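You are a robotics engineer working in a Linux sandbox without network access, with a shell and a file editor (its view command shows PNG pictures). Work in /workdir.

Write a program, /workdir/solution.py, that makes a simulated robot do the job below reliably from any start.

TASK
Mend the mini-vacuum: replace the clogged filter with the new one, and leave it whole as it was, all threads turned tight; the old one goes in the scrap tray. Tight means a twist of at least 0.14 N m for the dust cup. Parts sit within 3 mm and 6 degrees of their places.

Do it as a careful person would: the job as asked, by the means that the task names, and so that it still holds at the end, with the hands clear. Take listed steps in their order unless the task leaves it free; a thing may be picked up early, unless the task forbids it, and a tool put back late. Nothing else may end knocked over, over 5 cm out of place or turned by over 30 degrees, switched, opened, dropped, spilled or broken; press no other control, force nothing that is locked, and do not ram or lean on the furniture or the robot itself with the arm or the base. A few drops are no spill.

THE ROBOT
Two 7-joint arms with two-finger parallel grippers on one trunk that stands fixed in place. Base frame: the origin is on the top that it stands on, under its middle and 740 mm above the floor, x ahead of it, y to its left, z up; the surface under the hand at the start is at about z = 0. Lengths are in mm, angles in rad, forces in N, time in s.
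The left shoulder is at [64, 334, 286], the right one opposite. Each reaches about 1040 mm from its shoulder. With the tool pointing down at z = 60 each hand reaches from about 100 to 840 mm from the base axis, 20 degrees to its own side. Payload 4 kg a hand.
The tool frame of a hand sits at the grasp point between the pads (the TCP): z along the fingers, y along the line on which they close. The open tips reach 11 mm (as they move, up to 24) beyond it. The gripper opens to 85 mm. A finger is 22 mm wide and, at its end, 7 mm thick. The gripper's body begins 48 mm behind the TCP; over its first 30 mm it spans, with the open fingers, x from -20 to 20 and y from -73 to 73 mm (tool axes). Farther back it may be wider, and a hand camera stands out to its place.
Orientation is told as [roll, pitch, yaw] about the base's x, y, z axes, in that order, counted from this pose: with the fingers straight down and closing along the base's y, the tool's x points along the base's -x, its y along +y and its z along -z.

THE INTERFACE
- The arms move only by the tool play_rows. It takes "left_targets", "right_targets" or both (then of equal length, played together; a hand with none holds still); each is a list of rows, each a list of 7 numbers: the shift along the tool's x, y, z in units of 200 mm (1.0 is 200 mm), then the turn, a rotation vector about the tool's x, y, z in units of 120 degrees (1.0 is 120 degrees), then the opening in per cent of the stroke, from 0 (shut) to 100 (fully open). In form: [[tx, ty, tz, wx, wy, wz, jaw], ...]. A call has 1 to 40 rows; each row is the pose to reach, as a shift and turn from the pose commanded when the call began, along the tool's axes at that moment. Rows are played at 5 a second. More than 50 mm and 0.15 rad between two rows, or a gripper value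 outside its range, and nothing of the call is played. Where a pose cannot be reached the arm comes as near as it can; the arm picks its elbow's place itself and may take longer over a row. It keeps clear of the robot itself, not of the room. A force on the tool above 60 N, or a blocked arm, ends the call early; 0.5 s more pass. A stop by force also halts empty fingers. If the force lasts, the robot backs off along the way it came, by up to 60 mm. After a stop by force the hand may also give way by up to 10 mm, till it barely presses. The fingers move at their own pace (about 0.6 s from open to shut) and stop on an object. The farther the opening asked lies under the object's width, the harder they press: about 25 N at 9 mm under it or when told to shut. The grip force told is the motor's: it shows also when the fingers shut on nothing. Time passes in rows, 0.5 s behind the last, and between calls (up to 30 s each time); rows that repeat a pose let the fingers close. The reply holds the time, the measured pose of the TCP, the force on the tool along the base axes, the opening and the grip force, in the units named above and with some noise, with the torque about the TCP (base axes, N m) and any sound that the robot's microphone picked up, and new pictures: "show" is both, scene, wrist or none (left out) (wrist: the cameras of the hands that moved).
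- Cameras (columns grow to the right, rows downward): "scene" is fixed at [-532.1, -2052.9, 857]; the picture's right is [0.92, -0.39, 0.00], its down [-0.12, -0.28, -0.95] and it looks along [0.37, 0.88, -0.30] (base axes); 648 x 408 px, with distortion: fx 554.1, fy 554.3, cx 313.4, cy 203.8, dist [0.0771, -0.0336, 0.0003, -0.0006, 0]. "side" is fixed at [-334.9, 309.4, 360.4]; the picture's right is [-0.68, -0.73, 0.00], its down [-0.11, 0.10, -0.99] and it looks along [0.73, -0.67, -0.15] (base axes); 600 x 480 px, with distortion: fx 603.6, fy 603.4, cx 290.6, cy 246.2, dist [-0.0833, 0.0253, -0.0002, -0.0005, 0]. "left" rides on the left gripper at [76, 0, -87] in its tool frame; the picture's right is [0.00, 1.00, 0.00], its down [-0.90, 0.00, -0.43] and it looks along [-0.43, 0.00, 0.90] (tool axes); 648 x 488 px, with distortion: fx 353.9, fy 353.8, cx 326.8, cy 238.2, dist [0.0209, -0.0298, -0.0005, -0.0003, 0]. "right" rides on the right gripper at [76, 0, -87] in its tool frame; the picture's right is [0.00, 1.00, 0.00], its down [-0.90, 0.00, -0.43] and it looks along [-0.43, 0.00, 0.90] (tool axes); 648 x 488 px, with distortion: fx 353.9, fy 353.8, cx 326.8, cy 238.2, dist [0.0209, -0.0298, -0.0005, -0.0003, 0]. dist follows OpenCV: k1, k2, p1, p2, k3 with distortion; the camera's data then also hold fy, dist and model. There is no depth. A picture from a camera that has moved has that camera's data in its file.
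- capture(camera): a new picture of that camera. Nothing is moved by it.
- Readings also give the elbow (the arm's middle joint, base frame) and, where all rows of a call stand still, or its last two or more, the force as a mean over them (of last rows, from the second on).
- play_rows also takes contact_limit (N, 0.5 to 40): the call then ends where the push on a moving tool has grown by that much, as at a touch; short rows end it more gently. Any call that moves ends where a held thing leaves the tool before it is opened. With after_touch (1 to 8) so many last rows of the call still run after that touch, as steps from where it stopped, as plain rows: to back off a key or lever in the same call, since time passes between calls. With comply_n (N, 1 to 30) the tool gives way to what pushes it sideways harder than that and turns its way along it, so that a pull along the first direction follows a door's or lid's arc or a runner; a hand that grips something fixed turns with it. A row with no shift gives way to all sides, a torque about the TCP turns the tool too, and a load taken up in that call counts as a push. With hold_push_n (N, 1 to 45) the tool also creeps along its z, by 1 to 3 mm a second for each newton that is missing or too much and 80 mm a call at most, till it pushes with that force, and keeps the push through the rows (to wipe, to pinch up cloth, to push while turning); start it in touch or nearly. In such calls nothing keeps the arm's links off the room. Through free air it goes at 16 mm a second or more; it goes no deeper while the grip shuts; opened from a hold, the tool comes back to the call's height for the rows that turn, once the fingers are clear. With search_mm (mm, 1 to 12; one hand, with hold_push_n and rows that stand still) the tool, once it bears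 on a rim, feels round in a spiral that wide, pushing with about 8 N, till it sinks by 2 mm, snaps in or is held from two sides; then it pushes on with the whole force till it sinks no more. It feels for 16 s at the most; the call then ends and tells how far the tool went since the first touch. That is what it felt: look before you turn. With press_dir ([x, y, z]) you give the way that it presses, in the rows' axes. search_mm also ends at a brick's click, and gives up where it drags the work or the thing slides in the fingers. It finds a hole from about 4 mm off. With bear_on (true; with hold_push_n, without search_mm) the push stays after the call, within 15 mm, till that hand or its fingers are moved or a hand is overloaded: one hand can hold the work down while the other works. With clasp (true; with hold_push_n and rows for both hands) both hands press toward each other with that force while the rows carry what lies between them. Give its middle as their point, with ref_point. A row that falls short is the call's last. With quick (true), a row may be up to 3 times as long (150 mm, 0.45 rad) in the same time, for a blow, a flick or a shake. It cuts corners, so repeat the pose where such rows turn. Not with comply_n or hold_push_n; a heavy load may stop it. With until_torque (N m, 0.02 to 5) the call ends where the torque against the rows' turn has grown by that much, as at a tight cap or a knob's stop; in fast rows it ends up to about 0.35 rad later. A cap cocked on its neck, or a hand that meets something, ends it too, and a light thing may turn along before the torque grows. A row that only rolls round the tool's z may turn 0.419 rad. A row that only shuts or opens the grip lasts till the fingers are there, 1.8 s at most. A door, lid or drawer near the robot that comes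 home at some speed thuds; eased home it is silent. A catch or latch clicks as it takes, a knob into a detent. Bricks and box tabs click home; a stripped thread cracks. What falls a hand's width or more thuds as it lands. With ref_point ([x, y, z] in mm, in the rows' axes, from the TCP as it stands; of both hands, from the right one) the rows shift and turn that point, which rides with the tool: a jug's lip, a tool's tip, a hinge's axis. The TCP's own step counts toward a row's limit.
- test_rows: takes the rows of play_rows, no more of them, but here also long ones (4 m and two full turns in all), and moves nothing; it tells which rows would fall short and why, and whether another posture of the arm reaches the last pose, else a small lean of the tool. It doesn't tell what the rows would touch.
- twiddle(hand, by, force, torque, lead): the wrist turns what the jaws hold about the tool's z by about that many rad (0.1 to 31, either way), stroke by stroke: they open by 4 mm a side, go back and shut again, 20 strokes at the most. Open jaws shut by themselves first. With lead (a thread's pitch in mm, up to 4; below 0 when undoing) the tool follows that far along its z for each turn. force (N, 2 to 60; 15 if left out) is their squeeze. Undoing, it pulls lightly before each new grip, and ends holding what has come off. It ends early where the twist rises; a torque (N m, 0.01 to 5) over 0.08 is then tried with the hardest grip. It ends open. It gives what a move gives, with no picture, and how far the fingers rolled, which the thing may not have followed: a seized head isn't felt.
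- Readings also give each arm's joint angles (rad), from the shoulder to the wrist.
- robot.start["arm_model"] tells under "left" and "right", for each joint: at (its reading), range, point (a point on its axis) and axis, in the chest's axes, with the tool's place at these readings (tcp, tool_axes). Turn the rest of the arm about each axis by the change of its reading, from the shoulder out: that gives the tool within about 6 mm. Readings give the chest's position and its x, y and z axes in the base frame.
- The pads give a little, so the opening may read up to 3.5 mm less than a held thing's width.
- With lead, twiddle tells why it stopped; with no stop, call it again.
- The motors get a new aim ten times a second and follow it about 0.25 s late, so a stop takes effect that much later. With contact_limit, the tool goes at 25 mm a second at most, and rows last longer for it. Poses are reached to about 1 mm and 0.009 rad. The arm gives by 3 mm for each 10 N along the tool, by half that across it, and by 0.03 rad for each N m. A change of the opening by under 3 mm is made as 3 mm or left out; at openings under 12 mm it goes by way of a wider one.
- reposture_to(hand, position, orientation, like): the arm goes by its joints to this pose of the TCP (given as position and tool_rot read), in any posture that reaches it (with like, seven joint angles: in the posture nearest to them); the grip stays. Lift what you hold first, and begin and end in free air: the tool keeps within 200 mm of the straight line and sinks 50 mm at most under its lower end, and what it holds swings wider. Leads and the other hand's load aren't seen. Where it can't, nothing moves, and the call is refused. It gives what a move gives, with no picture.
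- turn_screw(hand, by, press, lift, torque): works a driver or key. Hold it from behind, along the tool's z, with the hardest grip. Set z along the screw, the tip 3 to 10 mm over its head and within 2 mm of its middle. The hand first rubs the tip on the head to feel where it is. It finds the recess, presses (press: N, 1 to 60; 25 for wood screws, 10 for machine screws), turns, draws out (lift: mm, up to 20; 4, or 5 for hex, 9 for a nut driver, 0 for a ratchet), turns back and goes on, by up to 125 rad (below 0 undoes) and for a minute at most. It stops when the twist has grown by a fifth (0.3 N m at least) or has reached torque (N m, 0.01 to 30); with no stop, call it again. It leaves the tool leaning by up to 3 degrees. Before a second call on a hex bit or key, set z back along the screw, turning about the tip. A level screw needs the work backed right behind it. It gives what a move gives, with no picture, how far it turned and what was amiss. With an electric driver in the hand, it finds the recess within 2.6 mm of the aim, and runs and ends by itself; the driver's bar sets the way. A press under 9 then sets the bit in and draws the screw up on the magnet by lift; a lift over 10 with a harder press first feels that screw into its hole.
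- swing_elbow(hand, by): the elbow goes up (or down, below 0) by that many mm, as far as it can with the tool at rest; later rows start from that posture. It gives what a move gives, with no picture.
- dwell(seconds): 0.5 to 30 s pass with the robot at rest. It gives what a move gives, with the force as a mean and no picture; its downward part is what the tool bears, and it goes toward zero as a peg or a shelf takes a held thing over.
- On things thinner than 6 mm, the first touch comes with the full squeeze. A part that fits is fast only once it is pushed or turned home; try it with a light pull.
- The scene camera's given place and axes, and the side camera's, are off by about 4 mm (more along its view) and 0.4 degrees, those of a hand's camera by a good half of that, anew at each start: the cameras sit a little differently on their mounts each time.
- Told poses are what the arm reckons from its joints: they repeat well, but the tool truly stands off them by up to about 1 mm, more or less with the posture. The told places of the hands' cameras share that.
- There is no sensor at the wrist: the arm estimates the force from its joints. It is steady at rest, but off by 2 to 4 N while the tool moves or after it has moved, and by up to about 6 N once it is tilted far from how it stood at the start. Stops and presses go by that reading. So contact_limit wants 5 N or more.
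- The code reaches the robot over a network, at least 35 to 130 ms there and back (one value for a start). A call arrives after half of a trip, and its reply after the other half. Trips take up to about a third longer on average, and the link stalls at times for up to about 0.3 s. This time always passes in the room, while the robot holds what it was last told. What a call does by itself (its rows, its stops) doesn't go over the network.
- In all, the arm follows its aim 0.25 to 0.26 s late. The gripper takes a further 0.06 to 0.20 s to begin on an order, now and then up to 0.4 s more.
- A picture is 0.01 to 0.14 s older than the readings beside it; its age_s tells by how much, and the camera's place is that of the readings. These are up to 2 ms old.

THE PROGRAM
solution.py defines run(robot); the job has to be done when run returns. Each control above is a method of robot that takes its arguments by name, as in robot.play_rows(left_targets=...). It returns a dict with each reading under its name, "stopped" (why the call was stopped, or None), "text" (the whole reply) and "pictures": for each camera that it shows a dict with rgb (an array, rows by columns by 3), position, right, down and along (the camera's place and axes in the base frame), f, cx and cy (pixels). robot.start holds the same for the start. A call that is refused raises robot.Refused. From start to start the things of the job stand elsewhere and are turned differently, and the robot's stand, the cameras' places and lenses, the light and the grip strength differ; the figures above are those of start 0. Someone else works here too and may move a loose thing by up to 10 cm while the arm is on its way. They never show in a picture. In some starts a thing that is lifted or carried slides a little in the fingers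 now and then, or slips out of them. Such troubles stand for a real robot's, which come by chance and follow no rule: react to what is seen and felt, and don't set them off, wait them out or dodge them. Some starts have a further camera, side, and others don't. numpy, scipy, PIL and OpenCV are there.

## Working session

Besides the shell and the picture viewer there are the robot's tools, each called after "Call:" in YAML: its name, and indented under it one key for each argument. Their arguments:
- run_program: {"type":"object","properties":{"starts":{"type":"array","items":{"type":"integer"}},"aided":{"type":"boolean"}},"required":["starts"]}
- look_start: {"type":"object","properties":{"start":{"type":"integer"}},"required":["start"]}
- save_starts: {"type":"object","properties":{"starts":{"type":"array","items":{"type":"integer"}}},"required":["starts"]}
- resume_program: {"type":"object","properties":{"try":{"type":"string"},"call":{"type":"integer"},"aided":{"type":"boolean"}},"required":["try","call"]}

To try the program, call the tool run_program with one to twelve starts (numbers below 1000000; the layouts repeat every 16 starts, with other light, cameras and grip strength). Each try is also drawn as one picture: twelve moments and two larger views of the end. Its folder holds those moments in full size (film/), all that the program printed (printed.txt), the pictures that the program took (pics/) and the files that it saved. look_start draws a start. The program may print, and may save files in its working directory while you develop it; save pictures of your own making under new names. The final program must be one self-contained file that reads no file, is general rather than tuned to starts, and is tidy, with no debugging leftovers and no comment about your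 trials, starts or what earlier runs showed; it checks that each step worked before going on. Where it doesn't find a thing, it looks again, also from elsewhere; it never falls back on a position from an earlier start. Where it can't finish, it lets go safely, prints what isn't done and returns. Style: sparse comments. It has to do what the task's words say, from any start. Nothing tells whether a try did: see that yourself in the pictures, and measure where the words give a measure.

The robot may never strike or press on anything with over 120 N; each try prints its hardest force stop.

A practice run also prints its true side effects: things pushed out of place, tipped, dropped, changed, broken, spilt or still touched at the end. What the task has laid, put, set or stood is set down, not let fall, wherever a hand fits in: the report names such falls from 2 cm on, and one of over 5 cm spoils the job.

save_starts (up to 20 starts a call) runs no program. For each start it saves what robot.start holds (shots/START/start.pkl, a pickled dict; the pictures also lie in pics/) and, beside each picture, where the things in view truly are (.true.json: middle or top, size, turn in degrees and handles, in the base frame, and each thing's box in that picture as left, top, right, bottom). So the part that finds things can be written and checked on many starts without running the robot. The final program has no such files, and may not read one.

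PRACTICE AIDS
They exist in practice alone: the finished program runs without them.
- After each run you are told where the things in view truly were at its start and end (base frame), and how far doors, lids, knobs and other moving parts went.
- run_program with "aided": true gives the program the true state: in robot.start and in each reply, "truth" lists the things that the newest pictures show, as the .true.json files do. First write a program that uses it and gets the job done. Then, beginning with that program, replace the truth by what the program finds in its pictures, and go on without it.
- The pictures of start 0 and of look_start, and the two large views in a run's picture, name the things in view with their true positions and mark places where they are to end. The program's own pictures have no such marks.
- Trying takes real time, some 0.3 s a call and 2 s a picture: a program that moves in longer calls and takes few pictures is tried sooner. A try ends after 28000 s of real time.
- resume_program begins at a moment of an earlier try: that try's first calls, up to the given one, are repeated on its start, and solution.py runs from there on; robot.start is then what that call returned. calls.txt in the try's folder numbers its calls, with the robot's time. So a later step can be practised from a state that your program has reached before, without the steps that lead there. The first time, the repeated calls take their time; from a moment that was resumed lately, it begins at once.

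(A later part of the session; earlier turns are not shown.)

```bash
cd /workdir && ls && cat build.sh && wc -l src/* && cat src/core.py
```

```text
build.sh
ex.py
lib0.py
pics
runs
shots
solution.py
src
start0
tools
view
#!/bin/bash
# build.sh truth|dev|final
cd /workdir/src
case $1 in
 truth) cat core.py parts.py truth_eyes.py job.py dev.py ;;
 dev) cat core.py parts.py eyes.py job.py dev.py ;;
 final) cat core.py parts.py eyes.py job.py ;;
esac > ../solution.py
python3 -c "import ast;ast.parse(open('/workdir/solution.py').read())" && wc -l ../solution.py
  271 src/core.py
   53 src/dev.py
  367 src/job.py
   38 src/parts.py
   24 src/truth_eyes.py
  753 total
"""Replace the filter of the mini-vacuum.

The left hand keeps the motor unit from spinning, the right hand does the rest and looks with its camera.
A pose is (x, y, z, yaw, tilt): the jaws always close level, and a positive tilt swings the fingers toward yaw.
"""
from dataclasses import dataclass

import cv2
import numpy as np
from scipy.optimize import least_squares
from scipy.spatial.transform import Rotation

DEG = np.pi / 180
UP = np.array([0.0, 0.0, 1.0])
DOWNWARD = np.diag([-1.0, 1.0, -1.0])
UPPER_ARM, FOREARM, WRIST = 421.0, 314.0, 309.5
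GATE = 85.0


class Trouble(Exception):
    """A step did not work."""


class Dropped(Trouble):
    """The part has left the fingers."""


def wrap(angle):
    return (angle + np.pi) % (2 * np.pi) - np.pi


def unit(v):
    return v / np.maximum(np.linalg.norm(v, axis=-1, keepdims=True), 1e-9)


def dot(a, b):
    return (a * b).sum(-1)


def axes(pose):
    """Tool axes of poses, as columns."""
    c, s = np.cos(pose[..., 3]), np.sin(pose[..., 3])
    ct, st = np.cos(pose[..., 4]), np.sin(pose[..., 4])
    return np.stack([np.stack([-ct * c, -ct * s, -st], -1), np.stack([-s, c, 0 * s], -1),
                     np.stack([st * c, st * s, -ct], -1)], -1)


def shifted(pose, by):
    return pose + np.r_[by, 0, 0]


def raised(pose, by):
    return shifted(pose, by * UP)


def cylinder(foot, radius, height, axis=UP):
    def distance(p):
        along = (p - foot) @ axis
        across = np.sqrt(np.maximum(dot(p - foot, p - foot) - along ** 2, 0))
        return np.maximum(across - radius, np.maximum(along - height, -along))
    return distance


def block(middle, size, yaw=0.0, ramp=False, hollow=False):
    """A box on the table; a ramp rises along its x, a hollow one is only its walls."""
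    c, s = np.cos(yaw), np.sin(yaw)

    def distance(p):
        dx, dy = p[..., 0] - middle[0], p[..., 1] - middle[1]
        x, y = c * dx + s * dy, c * dy - s * dx
        side = np.maximum(abs(x) - size[0] / 2, abs(y) - size[1] / 2)
        gap = np.maximum(np.maximum(side, -side - 4) if hollow else side, p[..., 2] - size[2])
        if ramp:
            gap = np.maximum(gap, (p[..., 2] * size[0] - (x + size[0] / 2) * size[2]) / np.hypot(size[0], size[2]))
        return gap
    return distance


def balls(centres, radii):
    def distance(p):
        square = dot(p, p)[..., None] - 2 * p @ centres.T + dot(centres, centres)
        return (np.sqrt(np.maximum(square, 0)) - radii).min(-1)
    return distance


def hand_balls(opening):
    """The gripper with its camera and wrist as balls (x, y, z, radius) in the tool frame."""
    half, tip = opening / 2, np.interp(opening, [0, 26, 56, 70, 85], [24, 23.5, 21, 17, 11])
    shape = [(0, 0, -85, 37), (50, 0, -102, 20), (-38, 0, -100, 25), (58, 0, -150, 26)]
    shape += [(x, 0, z, 16) for x in (73, 90) for z in (-91, -106)]
    shape += [(0, 0, z, 38) for z in (-115, -145, -175)] + [(0, 0, z, 44) for z in (-215, -260, -305)]
    for side in (-1, 1):
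        shape += [(x, side * (half + 6), tip - back, 7.5) for x in (-5, 5) for back in (7, 18, 29)]
        shape += [(0, side * (half + 14), tip - 47, 19), (0, side * (half / 2 + 36), tip - 72, 19),
                  (0, side * (half / 4 + 45), -80, 19), (56, side * 23, -150, 26), (22, side * 23, -150, 26)]
    return np.array(shape, float)


class Hand:
    """One arm: its readings, its reach and its moves."""

    def __init__(self, robot, side):
        self.robot, self.side = robot, side
        start = robot.start
        base = np.array(start["arm_model"][side]["point"][0]) + start["chest position"]
        self.shoulder = np.array([base[0], base[1], start["chest position"][2]])
        self.read(start)
        self.jaw = self.opening

    def read(self, reply, aim=None):
        """Take in a reply; aim is the pose commanded, if the call got there."""
        self.reply = reply
        position = np.array(reply[self.side + "_position"], float)
        self.rotation = Rotation.from_euler("xyz", reply[self.side + "_tool_rot"]).as_matrix() @ DOWNWARD
        _, y, z = self.rotation.T
        yaw = np.arctan2(-y[0], y[1])
        self.pose = self.unwound(np.r_[position, yaw, np.arctan2(z[0] * np.cos(yaw) + z[1] * np.sin(yaw), -z[2])])
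        self.opening = reply[self.side + "_opening"]
        self.force = np.array(reply[self.side + "_ft_force"])
        self.aim = self.pose.copy() if aim is None else aim.copy()
        self.aim_rotation = self.rotation if aim is None else axes(aim)

    def posture(self, pose):
        """Elbow, wrist and the wrist's three angles, with the elbow up."""
        tool = axes(pose)
        wrist = pose[..., :3] - WRIST * tool[..., 2]
        reach = wrist - self.shoulder
        span = np.linalg.norm(reach, axis=-1)
        out = unit(reach * [1, 1, 0])
        rise = np.arcsin(reach[..., 2] / span) + np.arccos(
            np.clip((UPPER_ARM ** 2 + span ** 2 - FOREARM ** 2) / (2 * UPPER_ARM * span), -1, 1))
        elbow = self.shoulder + UPPER_ARM * (np.cos(rise)[..., None] * out + np.sin(rise)[..., None] * UP)
        fore, level = unit(wrist - elbow), np.cross(UP, out)
        hinge = unit(np.cross(fore, tool[..., 2]) + 0.02 * level)
        bent_over = pose[..., 4] < -1 if self.side == "left" else dot(hinge, level) < 0
        hinge = hinge * np.where(bent_over, -1, 1)[..., None]
        swivel = np.arccos(np.clip(dot(hinge, level), -1, 1))
        bend = np.arccos(np.clip(dot(fore, tool[..., 2]), -1, 1))
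        roll = np.arctan2(dot(np.cross(hinge, tool[..., 1]), tool[..., 2]), -dot(hinge, tool[..., 1]))
        rough = pose[..., 3] - np.arctan2(out[..., 1], out[..., 0]) - np.pi
        return elbow, wrist, swivel, bend, rough + wrap(roll - rough)

    def unwound(self, poses):
        """The same poses with the yaw that the last joint reaches them at."""
        poses = np.array(poses, float)
        roll = self.posture(poses)[4]
        poses[..., 3] += wrap(roll) - roll
        return poses

    def strain(self, poses):
        """How awkward poses are for the arm; infinite where it cannot take them."""
        _, wrist, swivel, bend, roll = self.posture(poses)
        span = np.linalg.norm(wrist - self.shoulder, axis=-1)
        cost = 0.1 * roll ** 2 + np.maximum(abs(roll) - 2, 0) * 3 + np.maximum(285 - span, 0) / 25
        if self.side == "right":
            cost += swivel ** 2 * np.where(bend < 0.6, 2, 0.5)
        return np.where((span > 254) & (span < 715) & (bend < 1.95) & (abs(roll) < 2.85), cost, np.inf)

    def body(self, poses, opening, load=None):
        """Centres and radii of the balls that make up forearm, hand and load."""
        shape = hand_balls(opening)
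        if load is not None:
            shape = np.vstack([shape, load])
        centres = poses[..., None, :3] + shape[:, :3] @ np.swapaxes(axes(poses), -1, -2)
        elbow, wrist = self.posture(poses)[:2]
        links = [wrist + (elbow - wrist) * share for share in (0.2, 0.4, 0.6, 0.8, 1.0)]
        return np.concatenate([centres, np.stack(links, -2)], -2), np.r_[shape[:, 3], [48] * len(links)]

    def rows(self, poses, jaw):
        turns = Rotation.from_matrix(self.aim_rotation.T @ axes(poses)).as_rotvec()
        for before, turn in zip(turns, turns[1:]):
            if np.linalg.norm(turn - before) > np.pi:
                turn -= 2 * np.pi * unit(turn)
        shifts = (poses[:, :3] - self.aim[:3]) @ self.aim_rotation / 200
        return np.c_[shifts, turns / (120 * DEG), np.full(len(poses), min(jaw / 0.85, 100))].tolist()

    def holds(self):
        return self.opening > 10 and self.reply[self.side + "_finger_force"] > 0.5

    def play(self, poses, jaw=None, **options):
        """Play poses as rows; returns why they were cut short, or None."""
        self.jaw = self.jaw if jaw is None else jaw
        while len(poses):
            batch = poses[:40]
            reply = self.robot.play_rows(**{self.side + "_targets": self.rows(batch, self.jaw)}, **options)
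            stop = reply["stopped"] or ("out of reach" if "out of reach" in reply["text"] else None)
            self.read(reply, None if stop or "hold_push_n" in options else batch[-1])
            if stop and not ("left the tool" in stop and self.holds()):
                return stop
            done = np.linalg.norm((batch - self.pose) * [1, 1, 1, 200, 200], axis=1).argmin() + 1 if stop else 40
            poses = poses[done:]
        return None

    def steps(self, pose, step=30.0, turn=0.13, rest=0):
        change = pose - self.aim
        count = int(max(1, np.ceil(np.linalg.norm(change[:3]) / step), np.ceil(np.hypot(*change[3:]) / turn)))
        return self.aim + np.r_[np.arange(1, count + 1) / count, np.ones(rest)][:, None] * change

    def move(self, pose, step=30.0, turn=0.13, rest=0, **options):
        return self.play(self.steps(pose, step, turn, rest), **options)

    def trim(self, pose, within=0.8):
        """In free air, take out the error that is left at a pose."""
        if np.linalg.norm(self.pose[:2] - pose[:2]) > within:
            middle = (self.pose + self.aim) / 2
            self.aim = np.r_[middle[:3], self.aim[3:]]
            self.move(pose, rest=1)

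    def grip(self, jaw):
        self.play(self.aim[None], jaw)
        return self.opening

    def call(self, name, **arguments):
        reply = getattr(self.robot, name)(hand=self.side, **arguments)
        self.read(reply)
        return reply

    def can_follow(self, poses):
        some = poses[np.unique(np.linspace(0, len(poses) - 1, 40).round().astype(int))]
        reply = self.robot.test_rows(**{self.side + "_targets": self.rows(some, self.jaw)})
        return "fall short" not in reply["text"]

    def line(self, a, b):
        """Poses from a to b, swinging round the arm's own base."""
        ends = np.array([a, b], float)
        reach = ends[:, :2] - self.shoulder[:2]
        ends[:, 0], ends[:, 1] = np.hypot(*reach.T), np.arctan2(reach[:, 1], reach[:, 0])
        change = ends[1] - ends[0]
        length = np.linalg.norm([change[0], change[1] * ends[:, 0].max(), change[2]])
        count = int(max(1, np.ceil(length / 28), np.ceil(np.hypot(*change[3:]) / 0.13)))
        poses = ends[0] + np.arange(1, count + 1)[:, None] / count * change
        poses[:, :2] = self.shoulder[:2] + poses[:, :1] * np.c_[np.cos(poses[:, 1]), np.sin(poses[:, 1])]
        return poses


def clearance(hand, poses, opening, solids, load=None):
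    """Least distance from the arm at each pose to the solids and the table."""
    centres, radii = hand.body(poses, opening, load)
    least = (centres[..., 2] - radii).min(-1) + 2
    for solid in solids:
        least = np.minimum(least, (solid(centres) - radii).min(-1))
    return least


def routes(hand, goal, solids, load=None):
    """Clear ways for the hand to a pose, low and short ones first."""
    start = hand.aim
    opening = max(hand.jaw, hand.opening)
    at_ends = clearance(hand, np.array([start, goal]), opening, solids, load) - 1.5
    ways = [[]]
    for height in (170, 220, 270, 320, 370, 420):
        ups = []
        for end in (start, goal):
            rise, back = max(height - end[2], 0), -axes(end)[:, 2]
            ups.append([raised(end, rise)] + ([shifted(end, back * rise / back[2])] if 0.4 < back[2] < 0.99 else []))
        ways += [[a, b] for a in ups[0] for b in ups[1]]
    dice = np.random.default_rng(0)
    for _ in range(150):
        via = (start + goal) / 2 + dice.normal(size=5) * [90, 90, 0, 0.6, 0.2]
        via[2] = dice.uniform(250, 450)
        lift = dice.uniform(0, 1, 2) * np.maximum(via[2] - [start[2], goal[2]], 0)
        ways.append([raised(start, lift[0]), via, raised(goal, lift[1])])
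    for margin in (25, 12):
        for way in ways:
            stops = [start] + way + [goal]
            poses = np.vstack([hand.line(a, b) for a, b in zip(stops, stops[1:]) if abs(a - b).max() > 1e-6] or [goal])
            away = [np.linalg.norm(poses[:, :3] - end[:3], axis=1) for end in (start, goal)]
            need = np.minimum(margin, np.minimum(at_ends[0] + away[0] / 8, at_ends[1] + away[1] / 8))
            if np.isfinite(hand.strain(poses[away[0] > 20])).all() and (
                    clearance(hand, poses, opening, solids, load) >= need).all():
                yield poses
```

```bash
cd /workdir && cat src/parts.py src/job.py
```

```text
@dataclass(eq=False)
class Part:
    """A round part: its measures, and where it is believed to be."""
    name: str
    radius: float
    height: float
    seat: float
    grip: float
    colour: str
    foot: np.ndarray = None
    axis: np.ndarray = None
    fitted: bool = False

    def solids(self):
        shapes = [cylinder(self.foot, self.radius, self.height + (9 if self.colour == "dark" else 0), self.axis)]
        return shapes + ([cylinder(self.foot, 16, 131, self.axis)] if self.colour == "dark" else [])

    def load(self, foot, axis):
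        """Balls along the part."""
        heights = np.linspace(self.radius * 0.7, self.height - self.radius * 0.7, 4)
        return np.c_[foot + heights[:, None] * axis, np.full(4, self.radius * 1.15)]


def bench(stand):
    """The stand, and keep-out volumes round its work strip: other stations, leaflets and the wall."""
    x, y = stand
    foot = np.array([x, y, 0.0])
    return [cylinder(foot, 46, 14), cylinder(foot, 38, 52), block(stand, (132, 26, 14)),
            block((x + 40, y + 350), (320, 396, 58)), block((x + 80, y + 209), (178, 80, 88)),
            block((x, y - 435), (400, 400, 58)), block((x + 105, y - 460), (193, 430, 268), ramp=True),
            block((x + 290, y + 170), (193, 1040, 268), ramp=True), block((x + 550, y), (200, 3000, 2000))]


def trunk():
    mast = unit(np.array([-0.25, 0.0, 1.0]))
    return [cylinder(np.zeros(3), 56, 130), cylinder(90 * UP, 45, 900, mast)]


YAWS = np.arange(0, 360, 6) * DEG
TILTS = np.array([0, 10, -10, 20, -20, 30, -30, 40, -40, 50, -50]) * DEG
HOLD_HEIGHT, HOLD_TILT, HOLD_SHORT = 102.0, -78 * DEG, 7.0
PITCH, TURNS = 4.0, 1.5


def spread(points, yaws, tilts):
    """All poses with these TCP points, yaws and tilts."""
    points = np.atleast_2d(points)
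    index, yaw, tilt = (grid.ravel() for grid in np.meshgrid(np.arange(len(points)), yaws, tilts, indexing="ij"))
    return np.c_[points[index], yaw, tilt]


class Job:
    def __init__(self, robot):
        self.robot = robot
        self.left, self.right = Hand(robot, "left"), Hand(robot, "right")
        self.cup = Part("dust cup", 28, 77, 118, 85, "dark")
        self.shroud = Part("mesh shroud", 21.5, 60, 118, 42, "orange")
        self.sleeve = Part("foam sleeve", 18, 44, 118, 40, "blue")
        self.old = Part("clogged filter", 13, 60, 110, 50, "brown")
        self.new = Part("new filter", 13, 60, 110, 50, "white")
        self.parts = [self.cup, self.shroud, self.sleeve, self.old, self.new]
        self.stand = self.tray = self.held = self.in_hand = None
        self.holding_motor = False
        self.eyes = Eyes(robot)

    # ---- planning

    def solids(self, hand, without=(), other_arm=True, motor=True):
        other = self.left if hand is self.right else self.right
        found = trunk() + [cylinder(hand.shoulder * [1, 1, 0], 57, 330)]
        if other_arm:
            found.append(balls(*other.body(other.pose, other.opening)))
        if self.stand is None:
            return found + [block((400, -200), (500, 900, 268))]
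        found += bench(self.stand)
        if motor:
            found.append(cylinder(np.r_[self.stand, 0], 28, 129))
        if self.tray is not None:
            found.append(block(self.tray[:2], (122, 102, 31), self.tray[2], hollow=True))
        for part in self.parts:
            if part.foot is not None and part is not self.held and part not in without:
                found += part.solids()
        return found

    def rate(self, poses, opening, solids, least=5.0):
        """Cost of working at each pose, coming down from above; infinite where it won't do."""
        hand = self.right
        cost = np.maximum(hand.strain(poses), hand.strain(raised(poses, GATE)))
        fine = np.flatnonzero(np.isfinite(cost))
        for batch in np.array_split(fine, len(fine) // 500 + 1):
            room = np.min([clearance(hand, raised(poses[batch], up), opening, solids) for up in (0, 40, GATE)], 0)
            cost[batch] += np.where(room < least, np.inf, 3 * np.exp(-np.maximum(room - least, 0) / 9))
        return cost + 2 * poses[:, 4] ** 2 + 0.8 * (abs(poses[:, 4]) > 0.05)

    def at_stand(self, part, poses):
        """Cost of poses on the vacuum's axis, where the fingers work close to the neck."""
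        fitted = [other for other in self.parts if other.fitted] + [part]
        cost = self.rate(poses, 2 * part.radius + 18, self.solids(self.right, fitted, motor=False), least=0)
        low = poses[:, 2] - 23.5 * np.cos(poses[:, 4]) - 11 * abs(np.sin(poses[:, 4]))
        return np.where(low > 131, cost, np.inf)

    def grasps(self, part):
        """Poses to grip a standing part at, with their cost."""
        tilts = TILTS[:1] if part is self.cup else TILTS
        poses = self.right.unwound(spread(part.foot + part.grip * UP, YAWS, tilts))
        if part.fitted:
            return poses, self.at_stand(part, poses)
        shallow = poses - 7 * np.c_[np.cos(poses[:, 3]), np.sin(poses[:, 3]), np.zeros((len(poses), 3))]
        shallow = shallow[poses[:, 4] > 0.5]
        extra = np.r_[np.zeros(len(poses)), np.full(len(shallow), 1.5)]
        poses = np.vstack([poses, shallow])
        return poses, self.rate(poses, 2 * part.radius + 18, self.solids(self.right, [part])) + extra

    def placings(self, feet, in_hand, yaws=YAWS):
        """Poses that stand a part, held that way, upright with its foot at these points."""
        foot, axis = in_hand
        poses = spread(feet, yaws, [np.arctan2(-axis[0], -axis[2])])
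        poses[:, :3] -= axes(poses) @ foot
        return self.right.unwound(poses)

    def tray_spots(self):
        c, s = np.cos(self.tray[2]), np.sin(self.tray[2])
        offsets = np.array([(x, y) for x in (0, -14, 14, -27, 27) for y in (0, -16, 16)])
        return np.c_[self.tray[:2] + offsets @ [[c, s], [-s, c]], np.full(len(offsets), 4.0)], offsets

    def scrap_placings(self, part, in_hand):
        feet, offsets = self.tray_spots()
        poses = self.placings(feet, in_hand)
        cost = self.rate(poses, 2 * part.radius + 18, self.solids(self.right, [part]))
        return poses, cost + np.repeat(np.linalg.norm(offsets, axis=1), len(YAWS)) / 30

    def parking_placings(self, part, in_hand):
        """Poses that stand a part on bare table, away from everything that is needed later."""
        x, y = np.meshgrid(np.arange(-170, 190, 14), np.arange(-205, 125, 14))
        feet = np.c_[self.stand + np.c_[x.ravel(), y.ravel()], np.zeros(x.size)]
        solids = self.solids(self.right, [part])
        apart = np.min([solid(feet + 8 * UP) for solid in solids], 0) - part.radius
        if self.tray is not None:
            apart = np.minimum(apart, block(self.tray[:2], (122, 102, 31), self.tray[2])(feet) - part.radius)
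        keep = (apart > 14) & self.eyes.bare(feet, part.radius + 6)
        feet, apart = feet[keep], apart[keep]
        crowding = 2 * np.exp(-apart / 20)
        for other in self.parts:
            if other is not part and other.foot is not None:
                crowding += (9 if other is self.new else 3) * np.exp(-np.linalg.norm(feet[:, :2] - other.foot[:2], axis=1) / 55)
        if self.tray is not None:
            crowding += 5 * np.exp(-np.linalg.norm(feet[:, :2] - self.tray[:2], axis=1) / 55)
        yaws = YAWS[::4]
        poses = self.placings(feet, in_hand, yaws)
        return poses, self.rate(poses, 2 * part.radius + 18, solids, least=10) + np.repeat(crowding, len(yaws))

    def fit_placings(self, part, in_hand):
        poses = self.placings(np.r_[self.stand, part.seat], in_hand)
        return poses, self.at_stand(part, poses)

    def choose_grasp(self, part, placings):
        """Grasps in order of merit, with the tilt chosen so that the part can be put where it goes."""
        poses, cost = self.grasps(part)
        total = np.full(len(poses), np.inf)
        for tilt in TILTS:
            same = abs(poses[:, 4] - tilt) < 1e-6
            if cost[same].min(initial=np.inf) < (np.inf if np.isinf(total.min()) else cost.min() + 1.5):
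                tool = axes(np.array([0, 0, 0, 0, tilt]))
                total[same] = cost[same] + placings(part, (-part.grip * tool[2], tool[2]))[1].min(initial=np.inf)
        return poses, total

    # ---- moving

    def load(self):
        return None if self.held is None else self.held.load(*self.in_hand)

    def travel(self, hand, goal, then=None):
        """Go to a pose by a clear way, if the arm can, and can go on from there to a further pose."""
        load = self.load() if hand is self.right else None
        for _, poses in zip(range(5), routes(hand, goal, self.solids(hand), load)):
            if hand.can_follow(poses if then is None else np.vstack([poses, hand.line(goal, then)])):
                stop = hand.play(poses)
                if hand is self.right:
                    self.check_held()
                if stop:
                    raise Trouble(f"the {hand.side} arm was stopped on its way: {stop}")
                return True
        return False

    def go_above(self, poses, cost):
        """Go to the gate above the best of these poses that can be reached."""
        cost = cost.copy()
        for _ in range(8):
            if not np.isfinite(cost).any():
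                break
            best = poses[np.argmin(cost)]
            if self.travel(self.right, raised(best, GATE), then=best):
                return best
            cost += 2 * np.exp(-np.linalg.norm((poses - best) / [30, 30, 30, 0.4, 0.2], axis=1))
            cost[(poses == best).all(1)] = np.inf
        raise Trouble("no clear way for the right hand")

    def check_held(self):
        if self.held is not None and not self.right.holds():
            part, self.held = self.held, None
            part.foot = None
            raise Dropped(f"the {part.name} slipped out of the fingers")

    def look(self):
        return self.eyes.view(self.right)

    # ---- the left hand

    def ready_left(self):
        """Bend the left wrist over, so that it can grip from the side with its camera on top."""
        left = self.left
        if not self.travel(left, left.unwound([440, 230, 450, 165 * DEG, -30 * DEG])):
            raise Trouble("the left arm cannot get out of the way")
        self.waiting = left.unwound([530, 190, 440, 160 * DEG, HOLD_TILT])
        turn = Rotation.from_matrix(axes(self.waiting) @ DOWNWARD).as_euler("xyz")
        left.call("reposture_to", position=self.waiting[:3].tolist(), orientation=turn.tolist(),
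                  like=[0.25, 0.1, 0.0, 2.2, 0.2, -0.8, 0.0])

    def hold_motor(self):
        if self.holding_motor:
            return
        left = self.left
        poses = left.unwound(spread(np.r_[self.stand, HOLD_HEIGHT], np.arange(40, 125, 5) * DEG, [HOLD_TILT]))
        ahead = axes(poses)[:, :, 2]
        poses[:, :3] -= HOLD_SHORT * ahead
        gates = poses - np.c_[40 * ahead - 45 * UP, np.zeros((len(poses), 2))]
        solids = self.solids(left, [part for part in self.parts if part.fitted], other_arm=False, motor=False)
        room = np.min([clearance(left, poses + share * (gates - poses), 85, solids) for share in (0, 0.5, 1)], 0)
        cost = left.strain(poses) + np.exp(-room / 8) + (poses[:, 3] - 70 * DEG) ** 2
        for best in np.argsort(cost)[:4]:
            if room[best] > -2 and self.travel(left, gates[best], then=poses[best]):
                break
        else:
            raise Trouble("the left hand cannot get at the motor unit")
        self.left_gate = gates[best]
        left.move(poses[best], step=5, rest=1, contact_limit=10)
        left.trim(poses[best])
        self.holding_motor = True
        if abs(left.grip(0) - 55) > 4:
            raise Trouble("the left hand has not got hold of the motor unit")

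    def release_motor(self):
        if self.holding_motor:
            self.left.grip(85)
            self.holding_motor = False
            self.left.move(self.left_gate, step=15)
            if not self.travel(self.left, self.waiting):
                raise Trouble("the left arm cannot get out of the way")

    # ---- the right hand

    def survey(self):
        for pose in ([240, -300, 380, 45 * DEG, 0], [310, -330, 380, 105 * DEG, 0], [350, -240, 380, 180 * DEG, 0], [270, -130, 380, 265 * DEG, 0]):
            if self.travel(self.right, self.right.unwound(pose)):
                self.look()
        self.stand = self.eyes.find_stand()
        self.tray = self.eyes.find_tray()
        self.eyes.find(self.new)
        for part in (self.cup, self.shroud, self.sleeve, self.old):
            part.foot, part.axis, part.fitted = np.r_[self.stand, part.seat], UP, True

    def calibrate(self):
        for roll in (1.6, -0.5, -2.6):
            self.go_above(*self.wound(roll))
            self.look()

    def grasp(self, part, plan):
        right = self.right
        right.jaw = 2 * part.radius + 18
        for _ in range(5):
            pose = self.go_above(*plan())
            believed = part.foot
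            self.look()
            if not self.eyes.find(part):
                raise Dropped(f"the {part.name} is not where it was")
            if np.linalg.norm(part.foot - believed) < 5:
                break
        else:
            raise Trouble(f"the {part.name} does not stay put")
        pose = shifted(pose, (part.foot - believed) * [1, 1, 0])
        right.move(raised(pose, 42), step=15)
        if right.move(pose, step=5, contact_limit=8):
            raise Trouble(f"the fingers met something beside the {part.name}")
        right.grip(32.5 if part is self.sleeve and not part.fitted else 0)
        if abs(right.opening - 2 * part.radius) > 4 or not right.holds():
            raise Trouble(f"the fingers missed the {part.name}")
        self.held = part
        self.feel_in_hand()

    def feel_in_hand(self):
        self.look()
        self.in_hand = self.eyes.in_hand(self.held, self.right)

    def lift(self):
        right = self.right
        top = raised(right.aim, GATE)
        stop = right.move(raised(right.aim, 15), step=5, contact_limit=12)
        self.check_held()
        if stop:
            raise Trouble(f"the {self.held.name} is stuck")
        self.held.fitted = False
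        right.move(top, step=12)
        self.check_held()
        self.feel_in_hand()

    def lower(self, poses, cost):
        """Bring the held part down to the best of these poses till it touches; returns how far short it is."""
        right = self.right
        planned = self.go_above(poses, cost)
        foot = planned[:3] + axes(planned) @ self.in_hand[0]
        self.feel_in_hand()
        pose = self.placings(foot, self.in_hand, [planned[3]])[0]
        free = 12 if foot[2] < 50 else 28 if self.held is self.new else 66
        right.move(raised(pose, free), step=15, rest=1)
        if foot[2] > 50:
            right.trim(raised(pose, free))
        stop = right.move(raised(pose, -4), step=2 if foot[2] < 50 else 3, contact_limit=6)
        self.check_held()
        return foot, right.pose[2] - pose[2]

    def let_go(self, foot):
        part, right = self.held, self.right
        right.grip(2 * part.radius + 18)
        self.held, part.foot, part.axis = None, foot, UP
        right.move(raised(right.aim, GATE), step=12)
        self.look()
        if not self.eyes.find(part) or np.linalg.norm(part.foot - foot) > 5:
            raise Dropped(f"the {part.name} did not stay where it was put")

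    def put(self, part, placings):
        foot, short = self.lower(*placings(part, self.in_hand))
        if short > 3:
            self.right.play(np.array([self.right.aim] * 2), hold_push_n=8, search_mm=4)
        self.let_go(foot)

    def transfer(self, part, placings):
        self.grasp(part, lambda: self.choose_grasp(part, placings))
        self.lift()
        self.put(part, placings)
        part.fitted = placings == self.fit_placings

    def wound(self, roll):
        """Poses on the cup in which the last joint stands near this angle."""
        poses, cost = self.grasps(self.cup)
        return poses, np.where(np.isinf(cost), np.inf, abs(self.right.posture(poses)[4] - roll))

    def twist(self, angle, height, **options):
        """Turn the held cup, whose foot is at this height, along its thread; returns the angle turned."""
        right, way, turned = self.right, np.sign(angle), 0.0
        while abs(angle - turned) > DEG:
            room = 2.7 - way * right.posture(right.aim)[4]
            if room < min(1, abs(angle - turned)):
                right.grip(68)
                back = way * min(5.4 - room, abs(angle - turned) + 0.5)
                level = height + self.cup.grip + turned * PITCH / (2 * np.pi)
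                right.move(np.r_[self.stand, level, right.aim[3] - back, 0], turn=0.41)
                right.grip(0)
                continue
            stroke, begin = way * min(room, abs(angle - turned)), right.aim
            stop = right.move(begin + [0, 0, stroke * PITCH / (2 * np.pi), stroke, 0], turn=0.3, **options)
            turned += right.aim[3] - begin[3]
            if stop:
                break
        return turned

    def unscrew(self):
        self.hold_motor()
        self.grasp(self.cup, lambda: self.wound(-2.6))
        self.stand = self.cup.foot[:2]
        self.twist(2 * np.pi * TURNS + 50 * DEG, self.cup.seat)
        self.feel_in_hand()
        self.lift()
        self.put(self.cup, self.parking_placings)
        self.release_motor()

    def screw_on(self):
        self.hold_motor()
        self.grasp(self.cup, lambda: self.choose_grasp(self.cup, self.fit_placings))
        self.lift()
        foot, short = self.lower(*self.fit_placings(self.cup, self.in_hand))
        if short > 7.5:
            self.right.play(np.array([self.right.aim] * 2), hold_push_n=8, search_mm=3)
        print("short", short, "turned", self.twist(-2 * np.pi * TURNS + 45 * DEG, self.cup.seat + 6, until_torque=0.3) / DEG)
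        reply = self.right.call("twiddle", by=14, force=25, lead=PITCH, torque=0.22)
        self.let_go(foot)
        self.cup.fitted = True
        self.release_motor()

    def run(self):
        self.ready_left()
        self.survey()
        self.calibrate()
        self.unscrew()
        self.transfer(self.shroud, self.parking_placings)
        self.transfer(self.sleeve, self.parking_placings)
        self.transfer(self.old, self.scrap_placings)
        for part in (self.new, self.sleeve, self.shroud):
            self.transfer(part, self.fit_placings)
        self.screw_on()


def run(robot):
    Job(robot).run()
```

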